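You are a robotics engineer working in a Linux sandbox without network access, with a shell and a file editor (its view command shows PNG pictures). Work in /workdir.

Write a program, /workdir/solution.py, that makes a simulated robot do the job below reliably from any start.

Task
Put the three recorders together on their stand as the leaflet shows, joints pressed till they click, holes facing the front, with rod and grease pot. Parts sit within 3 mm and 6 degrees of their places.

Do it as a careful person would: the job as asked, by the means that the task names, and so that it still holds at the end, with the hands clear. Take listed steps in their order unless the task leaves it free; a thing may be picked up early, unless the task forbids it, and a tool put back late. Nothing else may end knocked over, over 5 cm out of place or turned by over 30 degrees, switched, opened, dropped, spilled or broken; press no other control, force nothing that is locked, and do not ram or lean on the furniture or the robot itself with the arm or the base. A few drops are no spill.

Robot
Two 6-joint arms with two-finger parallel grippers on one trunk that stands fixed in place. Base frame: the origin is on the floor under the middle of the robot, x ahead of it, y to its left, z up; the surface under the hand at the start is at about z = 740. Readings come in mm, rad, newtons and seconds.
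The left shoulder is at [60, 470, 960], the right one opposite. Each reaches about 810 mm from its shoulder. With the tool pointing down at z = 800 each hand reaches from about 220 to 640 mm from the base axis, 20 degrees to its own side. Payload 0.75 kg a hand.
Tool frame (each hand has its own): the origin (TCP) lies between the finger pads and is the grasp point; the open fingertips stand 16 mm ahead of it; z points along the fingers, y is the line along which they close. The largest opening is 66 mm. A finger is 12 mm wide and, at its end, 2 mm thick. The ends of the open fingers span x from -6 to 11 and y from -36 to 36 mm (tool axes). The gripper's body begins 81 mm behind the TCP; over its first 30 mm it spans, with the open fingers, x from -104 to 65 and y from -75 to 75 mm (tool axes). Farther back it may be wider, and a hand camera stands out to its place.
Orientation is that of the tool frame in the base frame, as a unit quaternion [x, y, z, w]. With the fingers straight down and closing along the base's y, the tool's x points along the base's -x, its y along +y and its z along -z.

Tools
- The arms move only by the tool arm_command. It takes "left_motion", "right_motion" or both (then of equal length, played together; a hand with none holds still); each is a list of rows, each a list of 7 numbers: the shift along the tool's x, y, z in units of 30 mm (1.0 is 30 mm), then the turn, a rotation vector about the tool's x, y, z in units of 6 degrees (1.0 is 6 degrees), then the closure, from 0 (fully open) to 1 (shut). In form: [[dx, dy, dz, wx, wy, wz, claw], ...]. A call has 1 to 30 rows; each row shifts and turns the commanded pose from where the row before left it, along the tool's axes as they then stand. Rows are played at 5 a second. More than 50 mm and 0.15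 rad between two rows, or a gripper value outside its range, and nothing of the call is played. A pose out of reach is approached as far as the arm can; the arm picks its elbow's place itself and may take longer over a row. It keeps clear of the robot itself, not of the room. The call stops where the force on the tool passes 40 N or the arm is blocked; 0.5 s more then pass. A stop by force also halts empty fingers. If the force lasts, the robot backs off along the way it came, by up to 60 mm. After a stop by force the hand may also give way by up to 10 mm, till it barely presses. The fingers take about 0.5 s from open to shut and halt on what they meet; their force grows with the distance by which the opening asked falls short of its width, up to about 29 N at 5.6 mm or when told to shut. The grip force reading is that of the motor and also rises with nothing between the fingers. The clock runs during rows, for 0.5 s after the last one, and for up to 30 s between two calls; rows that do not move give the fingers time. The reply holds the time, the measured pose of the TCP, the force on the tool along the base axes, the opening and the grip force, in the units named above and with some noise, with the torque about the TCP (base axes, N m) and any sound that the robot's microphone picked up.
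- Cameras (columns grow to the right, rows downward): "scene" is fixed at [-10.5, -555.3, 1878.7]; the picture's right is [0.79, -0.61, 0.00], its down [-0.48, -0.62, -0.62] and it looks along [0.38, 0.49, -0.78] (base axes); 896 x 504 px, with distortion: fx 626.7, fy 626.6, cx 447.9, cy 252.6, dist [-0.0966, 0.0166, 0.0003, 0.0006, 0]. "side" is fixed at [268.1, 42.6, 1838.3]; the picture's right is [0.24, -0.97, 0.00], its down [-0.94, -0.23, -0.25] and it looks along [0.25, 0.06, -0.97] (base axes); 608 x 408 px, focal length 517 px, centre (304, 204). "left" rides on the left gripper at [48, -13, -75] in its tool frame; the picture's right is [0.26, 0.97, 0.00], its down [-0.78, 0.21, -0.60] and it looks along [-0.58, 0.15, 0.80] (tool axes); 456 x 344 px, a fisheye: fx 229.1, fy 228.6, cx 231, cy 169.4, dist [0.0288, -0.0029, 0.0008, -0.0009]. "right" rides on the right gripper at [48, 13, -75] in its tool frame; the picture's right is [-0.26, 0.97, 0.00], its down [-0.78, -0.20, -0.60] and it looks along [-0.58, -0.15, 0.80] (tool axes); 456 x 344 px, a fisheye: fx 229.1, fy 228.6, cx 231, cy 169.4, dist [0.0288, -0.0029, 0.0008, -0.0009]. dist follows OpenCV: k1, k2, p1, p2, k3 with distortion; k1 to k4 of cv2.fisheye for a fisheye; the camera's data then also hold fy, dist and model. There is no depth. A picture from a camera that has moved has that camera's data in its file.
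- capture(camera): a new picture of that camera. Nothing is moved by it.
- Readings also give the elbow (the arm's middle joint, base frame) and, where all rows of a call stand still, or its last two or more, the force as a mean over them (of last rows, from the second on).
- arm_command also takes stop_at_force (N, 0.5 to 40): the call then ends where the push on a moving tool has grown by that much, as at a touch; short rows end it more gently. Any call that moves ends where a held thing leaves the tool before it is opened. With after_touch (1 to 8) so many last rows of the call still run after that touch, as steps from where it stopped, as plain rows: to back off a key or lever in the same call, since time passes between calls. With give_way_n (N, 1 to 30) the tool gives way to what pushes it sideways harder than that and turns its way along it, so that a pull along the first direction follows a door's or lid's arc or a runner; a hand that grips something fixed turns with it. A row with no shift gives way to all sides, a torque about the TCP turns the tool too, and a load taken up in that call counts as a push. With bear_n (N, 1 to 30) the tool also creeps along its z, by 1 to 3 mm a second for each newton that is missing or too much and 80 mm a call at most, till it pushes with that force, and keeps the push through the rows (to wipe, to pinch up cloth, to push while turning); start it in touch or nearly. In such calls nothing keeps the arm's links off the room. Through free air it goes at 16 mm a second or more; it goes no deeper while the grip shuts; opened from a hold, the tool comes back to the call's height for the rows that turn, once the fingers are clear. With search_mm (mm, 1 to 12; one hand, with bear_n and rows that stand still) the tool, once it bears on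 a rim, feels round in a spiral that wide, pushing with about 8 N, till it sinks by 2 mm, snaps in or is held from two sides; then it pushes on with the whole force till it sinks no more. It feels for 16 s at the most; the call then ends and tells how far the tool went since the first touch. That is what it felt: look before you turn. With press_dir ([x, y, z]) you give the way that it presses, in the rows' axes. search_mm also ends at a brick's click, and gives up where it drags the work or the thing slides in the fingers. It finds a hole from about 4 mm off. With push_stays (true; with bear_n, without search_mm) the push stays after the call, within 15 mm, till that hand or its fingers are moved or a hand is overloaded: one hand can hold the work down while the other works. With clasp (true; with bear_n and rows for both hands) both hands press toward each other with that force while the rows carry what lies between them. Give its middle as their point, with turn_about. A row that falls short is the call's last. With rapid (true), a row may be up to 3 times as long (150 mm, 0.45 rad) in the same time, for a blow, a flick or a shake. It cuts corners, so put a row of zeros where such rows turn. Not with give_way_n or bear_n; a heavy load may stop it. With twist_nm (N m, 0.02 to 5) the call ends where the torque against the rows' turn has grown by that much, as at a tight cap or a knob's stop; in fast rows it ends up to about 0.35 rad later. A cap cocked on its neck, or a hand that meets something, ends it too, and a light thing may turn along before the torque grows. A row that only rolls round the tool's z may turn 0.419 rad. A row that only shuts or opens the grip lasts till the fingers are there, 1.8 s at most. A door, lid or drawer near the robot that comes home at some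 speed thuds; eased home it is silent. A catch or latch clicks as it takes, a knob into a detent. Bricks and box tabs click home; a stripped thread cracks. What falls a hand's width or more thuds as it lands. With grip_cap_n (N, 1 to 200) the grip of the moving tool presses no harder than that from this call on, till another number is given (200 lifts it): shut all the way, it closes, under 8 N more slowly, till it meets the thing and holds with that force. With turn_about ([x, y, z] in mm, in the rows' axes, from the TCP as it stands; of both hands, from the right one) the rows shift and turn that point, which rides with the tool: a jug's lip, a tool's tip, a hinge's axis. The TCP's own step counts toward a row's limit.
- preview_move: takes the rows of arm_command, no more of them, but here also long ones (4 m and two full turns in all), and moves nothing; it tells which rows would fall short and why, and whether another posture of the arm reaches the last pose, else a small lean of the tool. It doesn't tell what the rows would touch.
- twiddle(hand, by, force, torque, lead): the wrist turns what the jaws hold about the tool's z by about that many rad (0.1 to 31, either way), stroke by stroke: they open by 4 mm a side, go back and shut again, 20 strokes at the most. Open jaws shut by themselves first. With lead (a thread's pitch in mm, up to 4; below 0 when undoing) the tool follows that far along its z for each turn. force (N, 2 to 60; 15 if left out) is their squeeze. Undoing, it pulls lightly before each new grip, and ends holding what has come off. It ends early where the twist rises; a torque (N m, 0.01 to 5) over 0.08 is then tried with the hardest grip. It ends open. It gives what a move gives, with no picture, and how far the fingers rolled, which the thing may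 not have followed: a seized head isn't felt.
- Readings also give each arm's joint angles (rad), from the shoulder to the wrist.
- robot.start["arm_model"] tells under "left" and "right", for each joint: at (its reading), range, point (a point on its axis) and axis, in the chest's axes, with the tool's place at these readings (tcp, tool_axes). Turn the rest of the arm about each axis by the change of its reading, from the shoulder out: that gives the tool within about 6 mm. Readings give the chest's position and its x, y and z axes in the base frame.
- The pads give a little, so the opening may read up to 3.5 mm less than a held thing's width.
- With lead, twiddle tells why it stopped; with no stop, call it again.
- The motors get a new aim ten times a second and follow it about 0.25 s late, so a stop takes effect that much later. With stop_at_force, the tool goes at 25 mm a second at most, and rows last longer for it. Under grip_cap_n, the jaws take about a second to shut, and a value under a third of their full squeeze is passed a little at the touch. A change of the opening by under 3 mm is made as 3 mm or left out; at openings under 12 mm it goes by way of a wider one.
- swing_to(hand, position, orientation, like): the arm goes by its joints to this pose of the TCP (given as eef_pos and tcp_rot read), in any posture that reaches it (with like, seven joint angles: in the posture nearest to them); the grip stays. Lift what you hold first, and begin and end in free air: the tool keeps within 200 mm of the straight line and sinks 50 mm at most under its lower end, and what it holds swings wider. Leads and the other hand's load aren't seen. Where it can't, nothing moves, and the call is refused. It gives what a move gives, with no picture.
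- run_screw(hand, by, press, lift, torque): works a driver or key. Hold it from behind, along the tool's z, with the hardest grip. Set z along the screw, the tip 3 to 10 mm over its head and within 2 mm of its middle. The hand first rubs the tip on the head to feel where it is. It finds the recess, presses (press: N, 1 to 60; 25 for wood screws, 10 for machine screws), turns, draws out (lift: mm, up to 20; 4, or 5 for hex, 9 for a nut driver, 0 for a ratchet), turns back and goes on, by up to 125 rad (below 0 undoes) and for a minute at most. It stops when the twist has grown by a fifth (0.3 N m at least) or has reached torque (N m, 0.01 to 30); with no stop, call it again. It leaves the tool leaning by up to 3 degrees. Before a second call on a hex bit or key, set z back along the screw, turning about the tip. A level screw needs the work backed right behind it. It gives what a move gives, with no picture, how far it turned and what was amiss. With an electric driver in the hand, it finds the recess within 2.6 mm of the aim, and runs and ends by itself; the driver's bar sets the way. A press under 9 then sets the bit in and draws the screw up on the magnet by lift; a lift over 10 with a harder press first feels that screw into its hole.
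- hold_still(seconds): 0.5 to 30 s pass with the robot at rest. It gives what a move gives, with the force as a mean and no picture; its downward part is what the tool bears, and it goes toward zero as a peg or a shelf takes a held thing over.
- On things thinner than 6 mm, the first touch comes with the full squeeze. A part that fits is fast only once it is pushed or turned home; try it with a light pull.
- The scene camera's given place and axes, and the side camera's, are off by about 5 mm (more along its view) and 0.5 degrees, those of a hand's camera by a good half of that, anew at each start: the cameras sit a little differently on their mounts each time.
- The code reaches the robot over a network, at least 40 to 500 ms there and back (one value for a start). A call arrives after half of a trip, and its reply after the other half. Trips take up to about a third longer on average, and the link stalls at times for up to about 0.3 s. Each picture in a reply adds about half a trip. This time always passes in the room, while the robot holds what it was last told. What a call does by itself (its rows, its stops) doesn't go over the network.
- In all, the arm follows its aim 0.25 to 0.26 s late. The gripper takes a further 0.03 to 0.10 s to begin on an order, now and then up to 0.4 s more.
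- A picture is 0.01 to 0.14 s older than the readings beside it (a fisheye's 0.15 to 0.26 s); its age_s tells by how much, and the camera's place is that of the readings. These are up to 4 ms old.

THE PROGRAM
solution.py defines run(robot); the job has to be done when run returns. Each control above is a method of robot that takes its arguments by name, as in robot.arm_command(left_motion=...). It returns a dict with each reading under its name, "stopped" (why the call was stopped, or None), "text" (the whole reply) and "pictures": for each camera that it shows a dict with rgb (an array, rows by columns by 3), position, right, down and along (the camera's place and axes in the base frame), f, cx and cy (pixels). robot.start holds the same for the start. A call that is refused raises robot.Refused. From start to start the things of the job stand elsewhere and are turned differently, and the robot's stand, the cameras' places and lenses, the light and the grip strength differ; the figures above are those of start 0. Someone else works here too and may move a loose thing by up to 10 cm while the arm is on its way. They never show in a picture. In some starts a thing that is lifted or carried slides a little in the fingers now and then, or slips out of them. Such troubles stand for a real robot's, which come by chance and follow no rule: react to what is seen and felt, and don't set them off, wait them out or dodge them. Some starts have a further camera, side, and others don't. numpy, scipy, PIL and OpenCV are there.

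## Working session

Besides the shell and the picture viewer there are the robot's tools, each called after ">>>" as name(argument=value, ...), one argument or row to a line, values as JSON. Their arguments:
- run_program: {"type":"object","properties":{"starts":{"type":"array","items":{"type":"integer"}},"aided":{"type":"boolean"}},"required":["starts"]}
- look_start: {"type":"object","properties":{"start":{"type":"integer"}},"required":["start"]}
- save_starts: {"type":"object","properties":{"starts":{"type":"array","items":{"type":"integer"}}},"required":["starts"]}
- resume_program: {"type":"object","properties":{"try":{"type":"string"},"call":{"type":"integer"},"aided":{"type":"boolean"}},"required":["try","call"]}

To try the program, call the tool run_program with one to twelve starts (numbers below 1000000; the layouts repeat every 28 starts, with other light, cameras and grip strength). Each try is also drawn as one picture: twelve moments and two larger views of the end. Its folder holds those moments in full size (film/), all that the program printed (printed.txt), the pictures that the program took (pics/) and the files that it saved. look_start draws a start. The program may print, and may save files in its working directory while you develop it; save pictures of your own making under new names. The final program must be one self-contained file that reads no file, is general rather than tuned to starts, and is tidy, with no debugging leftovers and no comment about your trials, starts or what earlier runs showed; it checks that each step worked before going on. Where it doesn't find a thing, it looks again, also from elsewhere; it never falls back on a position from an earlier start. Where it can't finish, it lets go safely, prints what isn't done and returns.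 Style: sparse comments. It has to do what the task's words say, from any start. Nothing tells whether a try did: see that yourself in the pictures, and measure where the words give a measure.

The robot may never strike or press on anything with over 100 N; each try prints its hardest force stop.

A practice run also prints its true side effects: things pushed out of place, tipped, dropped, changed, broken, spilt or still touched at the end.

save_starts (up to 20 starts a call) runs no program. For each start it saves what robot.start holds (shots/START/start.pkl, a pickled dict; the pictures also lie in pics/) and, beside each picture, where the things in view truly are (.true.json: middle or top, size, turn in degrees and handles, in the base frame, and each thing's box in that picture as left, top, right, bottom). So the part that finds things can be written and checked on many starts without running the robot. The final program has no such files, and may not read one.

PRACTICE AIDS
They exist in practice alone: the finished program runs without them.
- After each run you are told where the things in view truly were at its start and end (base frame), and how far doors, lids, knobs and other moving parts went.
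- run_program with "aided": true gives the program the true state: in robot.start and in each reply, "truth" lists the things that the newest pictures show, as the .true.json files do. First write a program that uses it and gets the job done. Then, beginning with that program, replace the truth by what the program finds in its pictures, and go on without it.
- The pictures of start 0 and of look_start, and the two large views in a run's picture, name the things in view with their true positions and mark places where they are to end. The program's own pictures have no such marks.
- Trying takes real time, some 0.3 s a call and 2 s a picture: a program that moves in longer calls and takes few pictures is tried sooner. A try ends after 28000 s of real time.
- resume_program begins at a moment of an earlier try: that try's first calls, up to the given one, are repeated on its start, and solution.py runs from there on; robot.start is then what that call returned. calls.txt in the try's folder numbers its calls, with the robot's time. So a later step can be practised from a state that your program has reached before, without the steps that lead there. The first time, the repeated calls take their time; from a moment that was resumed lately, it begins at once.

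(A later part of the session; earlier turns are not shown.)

View /workdir/v/a.png

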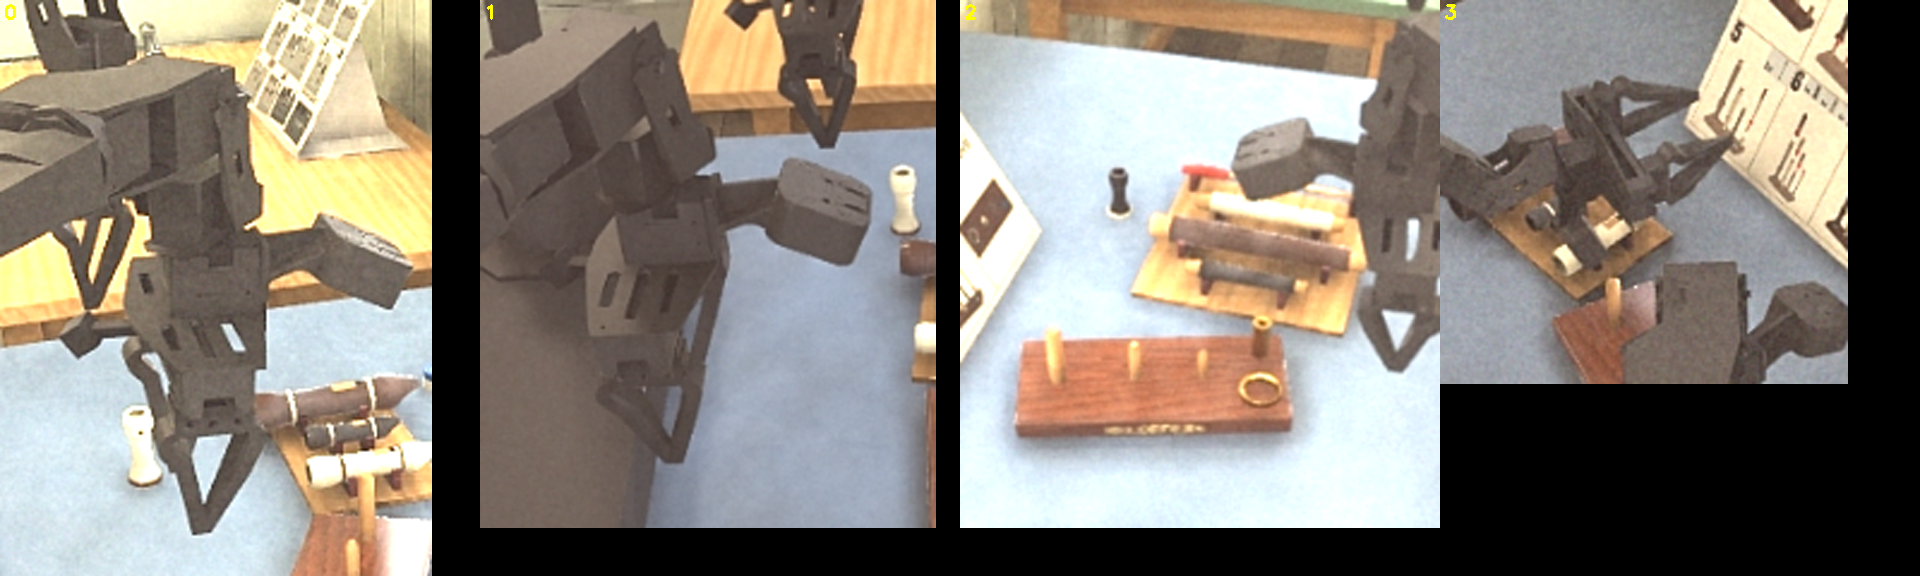

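```bash
cd /workdir; ls; wc -l src/*.py *.py; cat src/a_geom.py src/b_kin.py
```

```text
armfit.py
ba.pkl
ba.py
ba1.pkl
ba2.pkl
dump.py
mont.py
o1.txt
o2.txt
off.py
pics
runs
shapes.py
shots
solution.py
src
start0
t.py
v
  131 src/a_geom.py
   67 src/b_kin.py
  246 src/c_solid.py
   39 src/dev.py
   43 armfit.py
  105 ba.py
   18 dump.py
   10 mont.py
   42 off.py
   59 shapes.py
   32 solution.py
   17 t.py
  809 total
import cv2
import numpy as np
from scipy.spatial.transform import Rotation

EX, EY, EZ = np.eye(3)
DEG = np.pi / 180
HANDS = ("left", "right")


# ---------------------------------------------------------------- geometry

def unit(v):
    v = np.asarray(v, float)
    return v / np.maximum(np.linalg.norm(v, axis=-1, keepdims=True), 1e-12)


def wrap(a):
    return (a + np.pi) % (2 * np.pi) - np.pi


def rot(v):
    return cv2.Rodrigues(np.asarray(v, float))[0]


def rotvec(R):
    return Rotation.from_matrix(R).as_rotvec()


def pose(R=None, p=(0, 0, 0)):
    T = np.eye(4)
    if R is not None:
        T[:3, :3] = R
    T[:3, 3] = p
    return T


def inv(T):
    return pose(T[:3, :3].T, -T[:3, :3].T @ T[:3, 3])


def apply(T, points):
    return np.asarray(points, float) @ T[:3, :3].T + T[:3, 3]


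def shift(x=0.0, y=0.0, z=0.0):
    return pose(p=(x, y, z))


def turn(axis, angle):
    return pose(rot(axis * angle))


def flat(x, y, z, yaw):
    return pose(rot(EZ * yaw), (x, y, z))


def yaw_of(T):
    return np.arctan2(T[1, 0] - T[0, 1], T[0, 0] + T[1, 1])


def moved(T, by):
    return pose(T[:3, :3], T[:3, 3] + by)


def twist(v):
    return pose(rot(v[3:]), v[:3])


def gap_between(A, B):
    """Shift and turn, in the axes of A, that take A to B."""
    D = inv(A) @ B
    return np.r_[D[:3, 3], rotvec(D[:3, :3])]


def tool_pose(p, z, x):
    z = unit(z)
    x = unit(np.asarray(x, float) - z * np.dot(x, z))
    return pose(np.c_[x, np.cross(z, x), z], p)


def heading(a):
    return np.array([np.cos(a), np.sin(a), 0.0])


class Lens:
    """Projection between camera axes (right, down, along) and pixels."""

    def __init__(self, picture):
        self.f = np.array([picture["f"], picture.get("fy", picture["f"])], float)
        self.c = np.array([picture["cx"], picture["cy"]], float)
        self.fisheye = picture.get("model") == "fisheye"
        self.dist = np.zeros(5)
        given = picture.get("dist")
        if given is not None:
            self.dist[:len(given)] = given
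        self.size = np.array(picture["rgb"].shape[1::-1])

    def project(self, P):
        x, y, z = P[..., 0], P[..., 1], P[..., 2]
        k = self.dist
        if self.fisheye:
            r = np.maximum(np.hypot(x, y), 1e-9)
            t = np.arctan2(r, z)
            t2 = np.minimum(t * t, 2.0)
            s = t * (1 + t2 * (k[0] + t2 * (k[1] + t2 * (k[2] + t2 * k[3])))) / r
            u, v = x * s, y * s
        else:
            z = np.maximum(z, 1.0)
            x, y = x / z, y / z
            r2 = np.minimum(x * x + y * y, 2.5)
            s = 1 + r2 * (k[0] + r2 * (k[1] + r2 * k[4]))
            u = x * s + 2 * k[2] * x * y + k[3] * (r2 + 2 * x * x)
            v = y * s + k[2] * (r2 + 2 * y * y) + 2 * k[3] * x * y
        return np.stack([u, v], -1) * self.f + self.c

    def rays(self, pixels):
        pixels = np.asarray(pixels, float)
        m = (pixels - self.c) / self.f
        for _ in range(8):
            if self.fisheye:
                t = np.maximum(np.linalg.norm(m, axis=-1, keepdims=True), 1e-9)
                d = np.concatenate([m / t * np.sin(t), np.cos(t)], -1)
            else:
                d = np.concatenate([m, np.ones(m.shape[:-1] + (1,))], -1)
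            m = m + (pixels - self.project(d * 100)) / self.f
        return unit(d)


def picture_pose(picture):
    axes = np.c_[picture["right"], picture["down"], picture["along"]]
    return pose(Rotation.from_matrix(axes).as_matrix(), picture["position"])
from a_geom import *

# ---------------------------------------------------------------- kinematics

class Chain:
    """Forward and inverse kinematics of one arm, from the model that the robot gives."""

    JOINTS = [0, 1, 3, 4, 5, 6]

    def __init__(self, start, hand):
        model = start["arm_model"][hand]
        chest = pose(np.array(start["chest axes"], float).T, start["chest position"])
        self.sign = np.array([-1, 1, 1, -1, 1, -1.0]) if hand == "left" else np.ones(6)
        self.limits = np.array(model["range"])[self.JOINTS]
        points = apply(chest, np.array(model["point"])[self.JOINTS])
        self.shoulder = points[1]
        self.upper = np.linalg.norm(points[2] - points[1])
        self.fore = np.linalg.norm(points[4] - points[2])
        self.hand = np.linalg.norm(apply(chest, model["tcp"]) - points[4])
        d = points[2] - points[1]
        self.bend = np.arctan2(np.hypot(d[0], d[1]), d[2]) - model["at"][1]

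    def frames(self, q):
        """Points on the six axes, their directions and the tool's pose."""
        a = q * self.sign
        R0 = rot(EZ * a[0])
        elbow = self.shoulder + R0 @ rot(EY * (a[1] + self.bend)) @ EZ * self.upper
        R2 = R0 @ rot(EY * (a[1] + a[2]))
        wrist = elbow + R2[:, 2] * self.fore
        R3 = R2 @ rot(EZ * a[3])
        R5 = R3 @ rot(EY * a[4]) @ rot(EZ * a[5])
        points = np.array([self.shoulder, self.shoulder, elbow, wrist, wrist, wrist])
        axes = np.array([EZ, R0[:, 1], R0[:, 1], R2[:, 2], R3[:, 1], R5[:, 2]]) * self.sign[:, None]
        return points, axes, pose(R5, wrist + R5[:, 2] * self.hand)

    def forward(self, q):
        return self.frames(q)[2]

    def jacobian(self, q):
        points, axes, T = self.frames(q)
        return np.r_[np.cross(axes, T[:3, 3] - points).T, axes.T]

    def inverse(self, T):
        """The postures (elbow up) that reach T, within the joints' ranges."""
        w = T[:3, 3] - T[:3, 2] * self.hand - self.shoulder
        d = np.linalg.norm(w)
        if not 60 < d < self.upper + self.fore:
            return []
        line = np.arctan2(np.hypot(w[0], w[1]), w[2])
        a0 = np.arctan2(w[1], w[0])
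        a1 = line - np.arccos((d * d + self.upper ** 2 - self.fore ** 2) / (2 * d * self.upper)) - self.bend
        a12 = line + np.arccos((d * d + self.fore ** 2 - self.upper ** 2) / (2 * d * self.fore))
        M = (rot(EZ * a0) @ rot(EY * a12)).T @ T[:3, :3]
        found = []
        for s in (1, -1):
            a = [a0, a1, a12 - a1, np.arctan2(s * M[1, 2], s * M[0, 2]),
                 s * np.arccos(np.clip(M[2, 2], -1, 1)), np.arctan2(s * M[2, 1], -s * M[2, 0])]
            q = np.array(a) * self.sign
            if self.slack(q) > 0:
                found.append(q)
        return found

    def slack(self, q):
        return min(np.min(q - self.limits[:, 0]), np.min(self.limits[:, 1] - q))

    def nearest(self, T, q):
        return min(self.inverse(T), key=lambda s: np.abs(s - q).sum(), default=None)
```

```bash
cd /workdir; cat src/c_solid.py src/dev.py
```

```text
from b_kin import *
from scipy.spatial import ConvexHull

# ---------------------------------------------------------------- solids

COLOURS = {
    "other": (120, 115, 105), "table": (105, 115, 135), "stand": (102, 64, 55), "oak": (168, 120, 72),
    "peg": (150, 103, 62), "brass": (150, 112, 50), "cork": (180, 128, 78), "cream": (205, 195, 160),
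    "brown": (82, 58, 52), "black": (60, 56, 54), "felt": (76, 48, 48), "red": (185, 72, 62),
    "lid": (65, 95, 150), "pot": (150, 140, 120), "dark": (42, 35, 33), "finger": (62, 55, 55),
    "robot": (66, 60, 60),
}
PAINT = {name: i for i, name in enumerate(COLOURS)}
TABLE_Z = 740.0


def slabs(normals, offsets, o, d):
    """Distance along the rays to a convex solid, inf where they miss."""
    slope = d @ normals.T
    t = -(normals @ o + offsets) / np.where(np.abs(slope) < 1e-9, 1e-9, slope)
    near = np.where(slope < 0, t, -np.inf).max(1)
    far = np.where(slope < 0, np.inf, t).min(1)
    return np.where((near <= far) & (far > 0), np.maximum(near, 0), np.inf)


class Hull:
    """A convex solid of one colour."""

    def __init__(self, corners, colour):
        self.corners = np.array(corners, float)
        self.paint = PAINT[colour]
        hull = ConvexHull(self.corners)
        planes = hull.equations
        self.planes = planes[np.unique(planes.round(4), axis=0, return_index=True)[1]]
        self.edges = [(*self.corners[np.delete(hull.simplices[i], k)], planes[i, :3], planes[j, :3])
                      for i in range(len(planes)) for k, j in enumerate(hull.neighbors[i])
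                      if j > i and planes[i, :3] @ planes[j, :3] < 0.9999]

    def hit(self, o, d):
        return slabs(self.planes[:, :3], self.planes[:, 3], o, d), np.full(len(d), self.paint)

    def outline(self, eye, pitch):
        points, tangents = [np.zeros((0, 3))], [np.zeros((0, 3))]
        for a, b, n1, n2 in self.edges:
            if (n1 @ (eye - a) > 0) != (n2 @ (eye - a) > 0):
                n = int(np.linalg.norm(b - a) / (pitch * np.linalg.norm(eye - (a + b) / 2)) + 0.5)
                points.append(a + np.outer((np.arange(n) + 0.5) / max(n, 1), b - a))
                tangents.append(np.tile(unit(b - a), (n, 1)))
        return np.concatenate(points), np.concatenate(tangents)


def box(xs, ys, zs, colour):
    return Hull([(x, y, z) for x in xs for y in ys for z in zs], colour)


def board(a, b, h, bevel, colour):
    rings = [(bevel, 0), (0, bevel), (0, h - bevel), (bevel, h)]
    return Hull([(x * (a - d), y * (b - d), z) for d, z in rings for x in (-1, 1) for y in (-1, 1)], colour)


class Lathe:
    """A solid of revolution about z. Rows are (z, radius, colour up to the next row), from the bottom up the outside."""

    def __init__(self, rows, at=(0, 0, 0)):
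        self.at = np.array(at, float)
        self.z = np.array([row[0] for row in rows], float) + 1e-3 * np.arange(len(rows))
        self.r = np.array([row[1] for row in rows], float)
        self.paint = np.array([PAINT[row[2]] for row in rows[:-1]])
        self.dz, self.dr = np.diff(self.z), np.diff(self.r)
        self.slope = self.dr / self.dz
        self.low, self.high = np.minimum(self.z[:-1], self.z[1:]), np.maximum(self.z[:-1], self.z[1:])
        r = self.r.max()
        self.bounds = -np.array([r, r, self.z.max(), r, r, -self.z.min()])
        self.corners = self.at + [(x, y, z) for x in (-r, r) for y in (-r, r) for z in (self.z.min(), self.z.max())]

    def hit(self, o, d):
        o = o - self.at
        depth = slabs(np.r_[np.eye(3), -np.eye(3)], self.bounds, o, d)
        paint = np.zeros(len(d), int)
        near = np.flatnonzero(np.isfinite(depth))
        if len(near):
            d = d[near]
            r0 = self.r[:-1] + self.slope * (o[2] - self.z[:-1])
            rise = d[:, 2:] * self.slope
            a = d[:, :1] ** 2 + d[:, 1:2] ** 2 - rise ** 2
            b = d[:, :2] @ o[:2, None] - rise * r0
            square = b * b - a * (o[:2] @ o[:2] - r0 ** 2)
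            root = np.sqrt(np.maximum(square, 0))
            t = (-b - np.sign(self.dz) * root) / np.where(a == 0, 1e-12, a)
            z = o[2] + t * d[:, 2:]
            t = np.where((square > 0) & (t > 0) & (z >= self.low) & (z <= self.high), t, np.inf)
            depth[near], paint[near] = t.min(1), self.paint[t.argmin(1)]
        return depth, paint

    def outline(self, eye, pitch):
        eye = eye - self.at
        away, towards = max(np.hypot(eye[0], eye[1]), 1e-6), np.arctan2(eye[1], eye[0])
        step = pitch * np.hypot(away, eye[2] - self.z.mean())
        offset = -self.dr * (eye[2] - self.z[:-1]) - self.dz * self.r[:-1]
        count = np.ceil(2 * np.pi * self.r[1:-1] / step).astype(int)
        i = np.repeat(np.arange(1, len(self.r) - 1), count)
        a = 2 * np.pi * (np.arange(len(i)) - np.repeat(np.cumsum(count) - count, count)) / count[i - 1]
        below, above = (self.dz[k] * away * np.cos(a) + offset[k] > 0 for k in (i - 1, i))
        keep = (below != above) | (below & (self.paint[i - 1] != self.paint[i]))
        i, a = i[keep], a[keep] + towards
        points = [np.c_[self.r[i] * np.cos(a), self.r[i] * np.sin(a), self.z[i]]]
        tangents = [np.c_[-np.sin(a), np.cos(a), 0 * a]]
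        c = -offset / (self.dz * away)
        count = np.where((np.abs(c) < 1) & (self.dz > 0.3), np.hypot(self.dz, self.dr) / step + 0.7, 0).astype(int)
        i = np.repeat(np.arange(len(c)), count)
        u = (np.arange(len(i)) - np.repeat(np.cumsum(count) - count, count) + 0.5) / count[i]
        r, z = self.r[i] + u * self.dr[i], self.z[i] + u * self.dz[i]
        for side in (1, -1):
            a = towards + side * np.arccos(c[i])
            points.append(np.c_[r * np.cos(a), r * np.sin(a), z])
            tangents.append(unit(np.c_[self.dr[i] * np.cos(a), self.dr[i] * np.sin(a), self.dz[i]]))
        return np.concatenate(points) + self.at, np.concatenate(tangents)


def cast(scene, eye, rays):
    """Depth, paint and index in scene of what each ray meets. scene lists (solids, pose)."""
    depth = np.where(rays[:, 2] < -0.02, (TABLE_Z - eye[2]) / np.minimum(rays[:, 2], -0.02), 1e5)
    x, y = (eye[:2] + depth[:, None] * rays[:, :2]).T
    paint = np.where((x > 270) & (x < 740) & (np.abs(y - 100) < 620) & (depth < 1e5), PAINT["table"], PAINT["other"])
    owner = np.full(len(rays), -1)
    for k, (solids, T) in enumerate(scene):
        o, d = (eye - T[:3, 3]) @ T[:3, :3], rays @ T[:3, :3]
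        for solid in solids:
            centre = solid.corners.mean(0)
            along = d @ (centre - o)
            reach = ((solid.corners - centre) ** 2).sum(1).max()
            near = np.flatnonzero((centre - o) @ (centre - o) - np.maximum(along, 0) ** 2 < reach)
            if len(near):
                t, colour = solid.hit(o, d[near])
                first = t < depth[near]
                near = near[first]
                depth[near], paint[near], owner[near] = t[first], colour[first], k
    return depth, paint, owner


# ---------------------------------------------------------------- pictures and edges

GAMMA = 1.8
OPPONENT = np.array([[1 / 3, 1 / 3, 1 / 3], [1.3, 0, -1.3], [-1.3, 2.6, -1.3]], np.float32)
PALETTE = np.array(list(COLOURS.values()), np.float32)
ACROSS = np.arange(-3.5, 4)


def tones(rgb):
    """Brightness and two colour axes, in which shading matters little."""
    return np.log(np.asarray(rgb, np.float32) + 20) @ OPPONENT.T


def sample(image, pixels):
    pixels = np.asarray(pixels, np.float32)
    grid = pixels.reshape(len(pixels), -1, 2)
    found = cv2.remap(image, grid[..., 0], grid[..., 1], cv2.INTER_LINEAR, borderMode=cv2.BORDER_REPLICATE)
    return found.reshape(pixels.shape[:-1] + image.shape[2:])


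class View:
    """One picture, prepared for fitting."""

    def __init__(self, camera, picture):
        self.camera = camera
        self.rgb = np.asarray(picture["rgb"], np.float32)
        self.lens = Lens(picture)
        self.read = picture_pose(picture)

    def project(self, C, points):
        return self.lens.project((points - C[:3, 3]) @ C[:3, :3])

    def rays(self, C, pixels):
        return self.lens.rays(pixels) @ C[:3, :3].T

    def inside(self, pixels, margin=5):
        ok = np.all((pixels > margin) & (pixels < self.lens.size - 1 - margin), -1)
        if self.lens.fisheye:
            ok &= np.linalg.norm(pixels - self.lens.c, axis=-1) < 0.52 * self.lens.size[0] - margin
        return ok


class Edges:
    """Points on the visible outlines of a scene, each with the tones expected across it."""

    def __init__(self, view, C, scene, wanted, spacing=5.0):
        eye = C[:3, 3]
        parts = [(np.zeros((0, 3)), np.zeros((0, 3)), np.zeros(0, int))]
        for k in wanted:
            solids, T = scene[k]
            for solid in solids:
                p, t = solid.outline((eye - T[:3, 3]) @ T[:3, :3], spacing / view.lens.f[0])
                parts.append((apply(T, p), t @ T[:3, :3].T, np.full(len(p), k)))
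        points, tangents, owner = (np.concatenate(c) for c in zip(*parts))
        pixels = view.project(C, points)
        keep = view.inside(pixels) & ((points - eye) @ C[:3, 2] > 10)
        points, tangents, owner, pixels = points[keep], tangents[keep], owner[keep], pixels[keep]
        along = unit(view.project(C, points + 0.1 * tangents) - pixels)
        normals = np.c_[-along[:, 1], along[:, 0]]
        ray = unit(points - eye)
        side = view.rays(C, pixels + normals) - ray
        rays = unit(ray[:, None] + np.r_[ACROSS, 0][:, None] * side[:, None]).reshape(-1, 3)
        depth, paint, met = (a.reshape(-1, len(ACROSS) + 1) for a in cast(scene, eye, rays))
        far = np.linalg.norm(points - eye, axis=1)
        keep = (met[:, 3:5] == owner[:, None]).any(1) & (depth[:, -1] > far - 0.7)
        depth, paint, met = depth[:, :-1], paint[:, :-1], met[:, :-1]
        keep &= (paint[:, 3] != paint[:, 4]) & (paint != PAINT["robot"]).all(1)
        keep &= ((met == owner[:, None]) | (depth > far[:, None] * 0.9 - 5)).all(1)
        self.points, self.pixels, self.normals = points[keep], pixels[keep], normals[keep]
        self.owner, self.paint = owner[keep], paint[keep]

    def __len__(self):
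        return len(self.points)

    def expected(self, view):
        """Colours across each edge; where the background is not modelled they come from the picture."""
        beyond = sample(view.rgb, self.pixels[:, None] + 4.5 * np.sign(ACROSS)[:, None] * self.normals[:, None])
        return np.where((self.paint == PAINT["other"])[..., None], beyond, PALETTE[self.paint])

    def peaks(self, view, reach):
        """Shifts of the edges found along the normals, and how like the expected edge each is."""
        colours = self.expected(view)
        light = colours ** GAMMA
        level = light[:, 2:6].mean(1, keepdims=True) + 20 ** GAMMA
        blur = np.exp(-(np.arange(-4, 5)[:, None] - np.arange(-3, 4)) ** 2 / 1.6 - np.arange(-3, 4) ** 2 / 12)
        along = self.normals[:, ::-1] * (1, -1)
        line = self.pixels[:, None] + np.arange(-reach - 5.5, reach + 6)[:, None] * self.normals[:, None]
        profile = sum(sample(view.rgb, line + k * along[:, None]) for k in (-1.2, 0, 1.2)) / 3

        def correlate(seen, wanted):
            windows = np.lib.stride_tricks.sliding_window_view(np.diff(seen, axis=1), 9, axis=1)
            template = blur @ np.diff(wanted, axis=1)
            return np.einsum("nsck,nkc->ns", windows, template), windows, np.sqrt((template ** 2).sum((1, 2)))[:, None]

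        strength = correlate(profile ** GAMMA / level @ OPPONENT.T, light / level @ OPPONENT.T)[0]
        likeness, windows, size = correlate(tones(profile), tones(colours))
        energy = np.einsum("nsck,k->ns", windows ** 2, np.array([0.2, 0.5, 0.8, 1, 1, 1, 0.8, 0.5, 0.2]))
        likeness *= (size > 0.2) / np.maximum(size, 0.2) / np.sqrt(energy + (0.03 + 0.06 * size) ** 2)
        a, b, c = strength[:, :-2], strength[:, 1:-1], strength[:, 2:]
        is_peak = (b > a) & (b >= c) & (b > 0)
        shifts = np.arange(-reach, reach + 1) + np.where(is_peak, 0.5 * (a - c) / np.minimum(a - 2 * b + c, -1e-9), 0)
        return shifts, np.where(is_peak, np.clip((likeness[:, 1:-1] - 0.45) / 0.35, 0, 1), 0)

    def motion(self, view, C):
        """Pixel motion of each point per unit of its own motion in the room (n x 2 x 3)."""
        return np.stack([(view.project(C, self.points + 0.05 * e) - self.pixels) / 0.05 for e in np.eye(3)], -1)
"""Development helpers: not part of the final program."""
from b_kin import *
import pickle
class Log:
    def __init__(self, robot):
        self.robot=robot; self.last=robot.start; self.shots=[]
        self.chain={h:Chain(robot.start,h) for h in HANDS}
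        self.start={k:v for k,v in robot.start.items()}
    def call(self,name,**kw):
        r=getattr(self.robot,name)(**kw)
        if 'clock' in r: self.last=r
        return r
    def q(self,h): return np.array(self.last[h+'_joint angles'])[Chain.JOINTS]
    def T(self,h): return pose(Rotation.from_quat(self.last[h+'_tcp_rot']).as_matrix(),self.last[h+'_eef_pos'])
    def swing(self,h,T):
        q=self.chain[h].nearest(T,self.q(h))
        if q is None: print('no ik',h,T[:3,3]); return False
        try:
            r=self.call('swing_to',hand=h,position=list(T[:3,3]),orientation=list(Rotation.from_matrix(T[:3,:3]).as_quat()),like=list(np.insert(q,2,0)))
        except self.robot.Refused as e:
            print('refused',h,T[:3,3],e); return False
        if r['stopped']: print('stopped',r['stopped'])
        self.cmd=T
        return True
    def shot(self,cam,tag=''):
        r=self.call('capture',camera=cam)
        self.shots.append(dict(cam=cam,tag=tag,pic=r['pictures'][cam],read={k:v for k,v in self.last.items() if k not in('pictures','text','truth')},truth=r.get('truth'),cmd=getattr(self,'cmd',None)))
        return r['pictures'][cam]
    def save(self):
        pickle.dump(dict(start=self.start,shots=self.shots),open('log.pkl','wb'))
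def look_pose(target,az,el,dist,side=0.0,mount=None,up=True):
    """tool pose whose camera looks at target from azimuth az, elevation el (tool +x is up-ish when up)"""
    d=-(heading(az)*np.cos(el)+EZ*np.sin(el))
    cam=np.array(target)-d*dist
    u=unit(EZ-d*d[2])*(1 if up else -1)
    a=np.arctan2(48,91)
    z=d*np.cos(a)+u*np.sin(a); x=u*np.cos(a)-d*np.sin(a)
    T=tool_pose(cam,z,x)
    return T@shift(-48,side,75)
```

```bash
cd /workdir; cat shapes.py off.py armfit.py dump.py mont.py
```

```text
"""Parametric shapes for the offline fit."""
from off import *
P=dict(
 stand_h=22,stand_bev=1.5,board_bev=1, peg0_x=-88,peg1_x=-16,peg2_x=46, peg_y=0, peg0_r=7.5,peg1_r=5.6,peg2_r=4.6, peg1_h=68,peg2_h=57,peg_taper=5,peg_tip=0.5,
 ring_x=98,ring_y=-24,ring_ro=19.5,ring_ri=16.5,ring_h=32, sock_x=102,sock_y=28,sock_ro=7.5,sock_ri=4,sock_h=62,
 stand_a=125,stand_b=55, long_a=106.5,long_b=110,short_a=97.5,short_b=65,board_h=8,
 kr1=0.765,kr2=0.62,kl1=0.69,kl2=0.523, 
 mid_body=193,mid_t0=16,mid_t1=20,mid_r0=12.7,mid_r1=14.5,mid_c0=10.4,mid_c1=12,
 foot_l=105,f_ringh=3.5,f_ringr=20,f_r1=18.3,f_z2=20,f_r2=13.8,f_z3=42,f_r3=11.8,f_z4=58,f_r4=12.8,f_z5=80,f_r5=17,f_z6=93,f_r6=17,f_r7=14.8,f_sock=10.8,
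 head_l=178,h_r0=15.5,h_z1=12,h_r1=18.4,h_z2=27,h_r2=18.4,h_z3=42,h_r3=15.8,h_z4=46,h_ring=17,h_r4=15.5,h_z5=125,h_r5=15.5,h_z6=129.5,h_r6=16,h_z7=141,h_r7=17.5,h_z8=160,h_r8=14,h_r9=8,h_sock=12.3,
 rod_r=2.6,rod_z=168,rod_hr=7,rod_l=225, pot_r=14.3,pot_z=14,pot_lr=15,pot_h=21,
 mx0=-78.5,mx1=-23.5,mx2=31.5,mx3=86,my=-3,hx0=-67.5,hx1=2.5,hx2=67.5,hy=0,lie_z=31.8,
 ta_x=9,ta_z=15,tb_x=-0.7,tb_z=15,tip_y=0,lo_x=-24.3,lo_y=7.8,to_x=18,to_y=24,
)
SIZES=('brown','cream','black')
def scales(p,i): return (1,p['kr1'],p['kr2'])[i],(1,p['kl1'],p['kl2'])[i]
def foot(p,i):
    kr,kl=scales(p,i); c=SIZES[i]; t='brown' if c=='cream' else 'cream'; L=p['foot_l']*kl
    rows=[(0,8*kr,t),(0,p['f_ringr']*kr,t),(p['f_ringh']*kr,p['f_ringr']*kr,t),(p['f_ringh']*kr,p['f_r1']*kr,c)]
    rows+=[(p[f'f_z{k}']*kl,p[f'f_r{k}']*kr,c) for k in range(2,7)]+[(L,p['f_r7']*kr,c),(L,p['f_sock']*kr,'dark'),(L-16*kr,p['f_sock']*kr,'dark'),(L-16*kr,0,'dark')]
    return [Lathe(rows)]
def middle(p,i):
    kr,kl=scales(p,i); c=SIZES[i]; a=p['mid_t0']*kr; b=a+p['mid_body']*kl; L=b+p['mid_t1']*kr
    return [Lathe([(0,0,'dark'),(0,7*kr,'cork'),(0,p['mid_c0']*kr,'cork'),(a,p['mid_c0']*kr,c),(a,p['mid_r0']*kr,c),(b,p['mid_r1']*kr,c),(b,p['mid_c1']*kr,'cork'),(L,p['mid_c1']*kr,'cork'),(L,8*kr,'dark'),(L,0,'dark')])]
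def head(p,i):
    kr,kl=scales(p,i); c=SIZES[i]; t='brown' if c=='cream' else 'cream'
    Z=lambda k:p[f'h_z{k}']*kl; R=lambda k:p[f'h_r{k}']*kr; g=p['h_ring']*kr; L=p['head_l']*kl
    def band(a,b): m=(Z(a)+Z(b))/2; w=(p[f'h_z{b}']-p[f'h_z{a}'])*kr/2; return m-w,m+w
    z3,z4=band(3,4); z5,z6=band(5,6)
    return [Lathe([(20*kr,0,'dark'),(20*kr,p['h_sock']*kr,'dark'),(0,p['h_sock']*kr,c),(0,R(0),c),(Z(1),R(1),c),(Z(2),R(2),c),(z3,R(3),t),(z3,g,t),(z4,g,t),(z4,R(4),c),(z5,R(5),t),(z5,g,t),(z6,g,t),(z6,R(6),c),(Z(7),R(7),c),(Z(8),R(8),c),(L,R(9),c),(L,0,c)])]
def rod(p): return [Lathe([(0,0,'oak'),(0,p['rod_r'],'oak'),(p['rod_z'],p['rod_r'],'red'),(p['rod_z'],p['rod_hr']-2,'red'),(p['rod_z']+3,p['rod_hr'],'red'),(p['rod_l']-3,p['rod_hr'],'red'),(p['rod_l'],p['rod_hr']-2,'red'),(p['rod_l'],0,'red')])]
def pot(p): return [Lathe([(0,0,'pot'),(0,p['pot_r'],'pot'),(p['pot_z'],p['pot_r'],'lid'),(p['pot_z'],p['pot_lr'],'lid'),(p['pot_h'],p['pot_lr'],'lid'),(p['pot_h'],0,'lid')])]
def stand(p):
    h=p['stand_h']; S=[board(p['stand_a'],p['stand_b'],h,p['stand_bev'],'stand')]
    for i in range(3):
        r=p[f'peg{i}_r']; top=86 if i==0 else p[f'peg{i}_h']
        S.append(Lathe([(h,0,'peg'),(h,r,'peg'),(top-p['peg_taper'],r,'peg'),(top,r*p['peg_tip'],'peg'),(top,0,'peg')],(p[f'peg{i}_x'],p['peg_y'],0)))
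    S.append(Lathe([(h,p['ring_ri'],'brass'),(h,p['ring_ro'],'brass'),(p['ring_h'],p['ring_ro'],'brass'),(p['ring_h'],p['ring_ri'],'brass'),(h,p['ring_ri'],'brass')],(p['ring_x'],p['ring_y'],0)))
    S.append(Lathe([(h,0,'brown'),(h,p['sock_ro'],'brown'),(p['sock_h']-1,p['sock_ro'],'brass'),(p['sock_h'],p['sock_ro'],'brass'),(p['sock_h'],p['sock_ri'],'dark'),(h+1,p['sock_ri'],'dark'),(h+1,0,'dark')],(p['sock_x'],p['sock_y'],0)))
    return S
def cradles(items): return [box((x-r-3.5,x+r+3.5),(y-4,y+4),(8,31.7-0.5*r),'felt') for x,r,ys in items for y in ys]
def long_rest(p): return [board(p['long_a'],p['long_b'],p['board_h'],p['board_bev'],'oak')]+cradles([(-78.5,9,(-40,36)),(-23.5,14,(-74,71)),(31.5,11,(-52,47)),(86,5,(-84,88))])
def short_rest(p): return [board(p['short_a'],p['short_b'],p['board_h'],p['board_bev'],'oak')]+cradles([(-67.5,16,(-30,28)),(2.5,10,(-15,15)),(67.5,12,(-19,19))])
def lying(x,y,z,solids):
    L=solids[0].z.max()
    return pose(rot(-EX*np.pi/2),(x,y-L/2,z))
def finger(p,s):
    blade=[(p['ta_x'],p['tip_y'],p['ta_z']),(p['tb_x'],p['tip_y'],p['tb_z']),(p['ta_x'],p['tip_y']+1.5,p['ta_z']),(p['tb_x'],p['tip_y']+1.5,p['tb_z']),(p['lo_x'],p['lo_y'],-58.5),(-24,28,-58.5),(19.5,5,-40),(p['to_x'],p['to_y'],-35),(19,7,-60),(18,26,-60)]
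    bump=[(19.5+11.5*np.cos(a),y,-50+11.5*np.sin(a)) for a in np.arange(10)*np.pi/5 for y in (4.5,27)]
    base=[(x,y,z) for x in (-24,22) for y in (7.5,30) for z in (-57,-84)]
    return [Hull(np.array(c)*(1,s,1),k) for c,k in ((blade,'finger'),(bump,'robot'),(base,'robot'))]
def build(p):
    S={'recorder stand':stand(p),'long felted rest':long_rest(p),'short felted rest':short_rest(p),'cleaning rod':rod(p),'cork grease pot':pot(p),'fingerL':finger(p,-1),'fingerR':finger(p,1)}
    for i,c in enumerate(SIZES):
        S[c+' foot joint']=foot(p,i); S[c+' middle joint']=middle(p,i); S[c+' head joint']=head(p,i)
    rel={}
    for n,x in (('black middle joint','mx0'),('brown middle joint','mx1'),('cream middle joint','mx2'),('cleaning rod','mx3')): rel[n]=('long felted rest',lying(p[x],p['my'] if x!='mx3' else p.get('ry',-3),p['lie_z'],S[n]))
    for n,x in (('brown head joint','hx0'),('black head joint','hx1'),('cream head joint','hx2')): rel[n]=('short felted rest',lying(p[x],p['hy'],p['lie_z'],S[n]))
    return S,rel
import sys; sys.path.insert(0,'/workdir/src')
from c_solid import *
import pickle
from mont import montage
np.set_printoptions(precision=2,suppress=True,linewidth=170)
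def overlay(view,C,scene,scale=2,spacing=2,gain=1.0):
    E=Edges(view,C,scene,range(len(scene)),spacing)
    im=cv2.resize(np.clip(view.rgb*gain,0,255).astype(np.uint8),None,fx=scale,fy=scale,interpolation=cv2.INTER_CUBIC)
    for p in (E.pixels+0.5)*scale-0.5:
        im[int(round(p[1])),int(round(p[0]))]=(0,255,0)
    return im
def fitcam(view,C,scene,wanted,sig=(12,8,5,3,2,1.2,0.8),prior=(15,0.1)):
    C0=C.copy()
    for s in sig:
        E=Edges(view,C,scene,wanted,4)
        if len(E)<10: return C,None
        sh,w=E.peaks(view,int(2.5*s)+2)
        g=np.einsum('ni,nij->nj',E.normals,E.motion(view,C))@C[:3,:3]
        P=(E.points-C[:3,3])@C[:3,:3]
        J=-np.c_[g,np.cross(P,g)]
        x=np.zeros(6); W=np.diag(1/np.repeat(prior,3)**2); x0=gap_between(C0,C)
        for it in range(4):
            r=sh-(J@x)[:,None]; k=w*np.exp(-0.5*(r/s)**2); tot=k.sum(1)
            m=(k*sh).sum(1)/(tot+1e-9); wt=tot/(tot+0.1)/max(s/2,0.5)**2/4
            H=J.T@(J*wt[:,None])+W
            x=np.linalg.solve(H,J.T@(wt*m)-W@x0)
        C=C@twist(x)
    res=m-J@x; good=tot>0.3
    return C,dict(n=len(E),good=good.mean(),rms=np.sqrt(np.mean(res[good]**2)) if good.any() else 9,cov=np.linalg.inv(H),E=E,res=res,ok=good)
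def rectify(view,C,T,xs,ys,res=4,axes=(0,1),at=0):
    u=np.arange(xs[0],xs[1],1/res); v=np.arange(ys[1],ys[0],-1/res)
    P=np.full((len(v),len(u),3),float(at)); P[...,axes[0]]=u[None]; P[...,axes[1]]=v[:,None]
    px=view.project(C,apply(T,P)).astype(np.float32)
    im=cv2.remap(view.rgb,px[...,0],px[...,1],cv2.INTER_CUBIC)
    return im
def grid(im,xs,ys,res,step=10):
    im=im.copy()
    for x in np.arange(np.ceil(xs[0]/step)*step,xs[1],step):
        i=int((x-xs[0])*res); im[::6,i]=(0,255,0); cv2.putText(im,'%d'%x,(i-8,im.shape[0]-3),0,0.35,(255,255,255),1)
    for y in np.arange(np.ceil(ys[0]/step)*step,ys[1],step):
        i=min(int((ys[1]-y)*res),im.shape[0]-1); im[i,::6]=(0,255,0); cv2.putText(im,'%d'%y,(2,i+4),0,0.35,(255,255,255),1)
    return im
from ba import *
G,p=pickle.load(open('ba.pkl','rb'))
def torque(ch,q,masses=((0.8,0),(0.55,1),(0.9,2))):
    pts,ax,T=ch.frames(q)
    com=[(pts[1]+pts[2])/2,(pts[2]*0.45+pts[3]*0.55),pts[3]+T[:3,2]*85-T[:3,0]*12]
    tau=np.zeros(6)
    for (m,k),first in zip(masses,(2,4,6)):
        for j in range(first):
            tau[j]+=ax[j]@np.cross((com[k]-pts[j])/1000,-9.81*m*EZ)
    return tau
def data(g,h):
    ch=Chain(g['start'],h); out=[]; prev=None
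    for sh in g['shots']:
        if sh['cam']!=h or sh['good']<0.5 or sh['n']<150 or sh['tag']=='finger': continue
        Cr=picture_pose(sh['pic']); q0=np.array(sh['read'][h+'_joint angles'])[ch.JOINTS]; Tr=Cr@inv(MOUNT[h]); q=ch.nearest(Tr,q0)
        if q is None: continue
        qc=ch.nearest(sh['cmd'],q)
        out.append(dict(q=q,Tr=Tr,Tt=sh['C']@inv(MOUNT[h]@twist(g['mount'][h])),tau=torque(ch,q),cov=sh['cov'],qc=qc,dq=q-prev if prev is not None else q*0)); prev=q
    return ch,out
if __name__=='__main__':
  for g in G[1:]:
    for h in HANDS:
        ch,D=data(g,h)
        E=np.array([np.r_[d['Tt'][:3,3]-d['Tr'][:3,3],rotvec(d['Tt'][:3,:3]@d['Tr'][:3,:3].T)] for d in D])
        Js=[ch.jacobian(d['q']) for d in D]; W=np.r_[1,1,1,[200]*3]
        print('==',g['s'],h,len(D),'raw mean',E.mean(0)*[1,1,1,57,57,57],'std',E.std(0)*[1,1,1,57,57,57])
        def feats(d,J,kinds):
            F=[J]
            R=d['Tr'][:3,:3]
            if 'mount' in kinds: F.append(np.block([[R,0*R],[0*R,R/200]]))
            if 'tau' in kinds: F.append((J*d['tau'])[:,1:5])
            if 'sign' in kinds: F.append((J*np.tanh(d['tau']/0.02))[:,1:])
            if 'dir' in kinds: F.append((J*np.sign(d['dq'])))
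            if 'base' in kinds:
                r=d['Tr'][:3,3]-ch.shoulder; F.append(np.c_[np.r_[np.eye(3),0*np.eye(3)],np.r_[np.cross(EX,r),EX]/500,np.r_[np.cross(EY,r),EY]/500])
            if 'gain' in kinds: F.append(J*d['q'])
            return np.hstack(F)
        for kinds in ([],['tau'],['tau','mount'],['tau','mount','sign'],['tau','mount','dir'],['tau','mount','base'],['tau','mount','gain'],['tau','mount','sign','dir'],['tau','mount','sign','dir','base','gain']):
            A=np.vstack([feats(d,J,kinds)*W[:,None] for d,J in zip(D,Js)]); y=(E*W).ravel()
            w=np.ones(len(y))
            for it in range(5):
                x=np.linalg.lstsq(np.vstack([A*w[:,None],np.eye(A.shape[1])*0.05]),np.r_[y*w,np.zeros(A.shape[1])],rcond=None)[0]; r=(y-A@x).reshape(-1,6); w=np.repeat(1/np.sqrt(1+(r**2).mean(1)/4),6)
            print('  %-36s'%' '.join(kinds),1.48*np.median(np.abs(r),0)/W*[1,1,1,57,57,57], (x[:6]/DEG,x[6:10]/DEG) if kinds==['tau'] else '')
import json,pickle,glob,numpy as np
def truth(s):
    T={}
    for f in glob.glob(f'shots/{s}/pics/*.true.json'):
        for t in json.load(open(f))['things']: T[t['name']]=t
    return T
if __name__=='__main__':
  for s in range(28):
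    st=pickle.load(open(f'shots/{s}/start.pkl','rb'))
    T=truth(s)
    def f(n):
        if n not in T: return '     --      '
        t=T[n]; return '%4d %4d %4d'%(t['centre'][0],t['centre'][1],t['yaw'])
    print('%2d'%s,'S' if 'side' in st['pictures'] else '-','|'.join(f(n) for n in ['recorder stand','brown middle joint','black head joint','brown foot joint','cream foot joint','black foot joint','cork grease pot','recorder leaflet']), T['recorder stand']['foot_top_z'][0])
  for s in range(28):
    st=pickle.load(open(f'shots/{s}/start.pkl','rb'))
    T=truth(s)
    print(s,np.round(st['pictures']['scene']['position']),st['pictures']['scene']['f'],st['pictures']['scene']['rgb'].shape[:2],np.round(st['left_eef_pos']),np.round(st['right_eef_pos']),st['arm_model']['left']['point'][1],st['chest position'][2],[n for n in T if not any(k in n for k in ['joint','recorder','rest','rod','pot'])])
import cv2,numpy as np
def montage(ims,cols,path,scale=1,labels=None):
    out=[]
    for i,im in enumerate(ims):
        im=cv2.resize(np.ascontiguousarray(im),None,fx=scale,fy=scale,interpolation=cv2.INTER_CUBIC if scale>=1 else cv2.INTER_AREA) if scale!=1 else im.copy()
        cv2.putText(im,str(labels[i] if labels is not None else i),(4,18),0,0.6,(255,255,0),2); out.append(im)
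    H=max(i.shape[0] for i in out); W=max(i.shape[1] for i in out)
    out=[np.pad(i,((0,H-i.shape[0]),(0,W-i.shape[1]),(0,0))) for i in out]
    while len(out)%cols: out.append(out[0]*0)
    cv2.imwrite(path,np.vstack([np.hstack(out[i:i+cols]) for i in range(0,len(out),cols)])[...,::-1])
```

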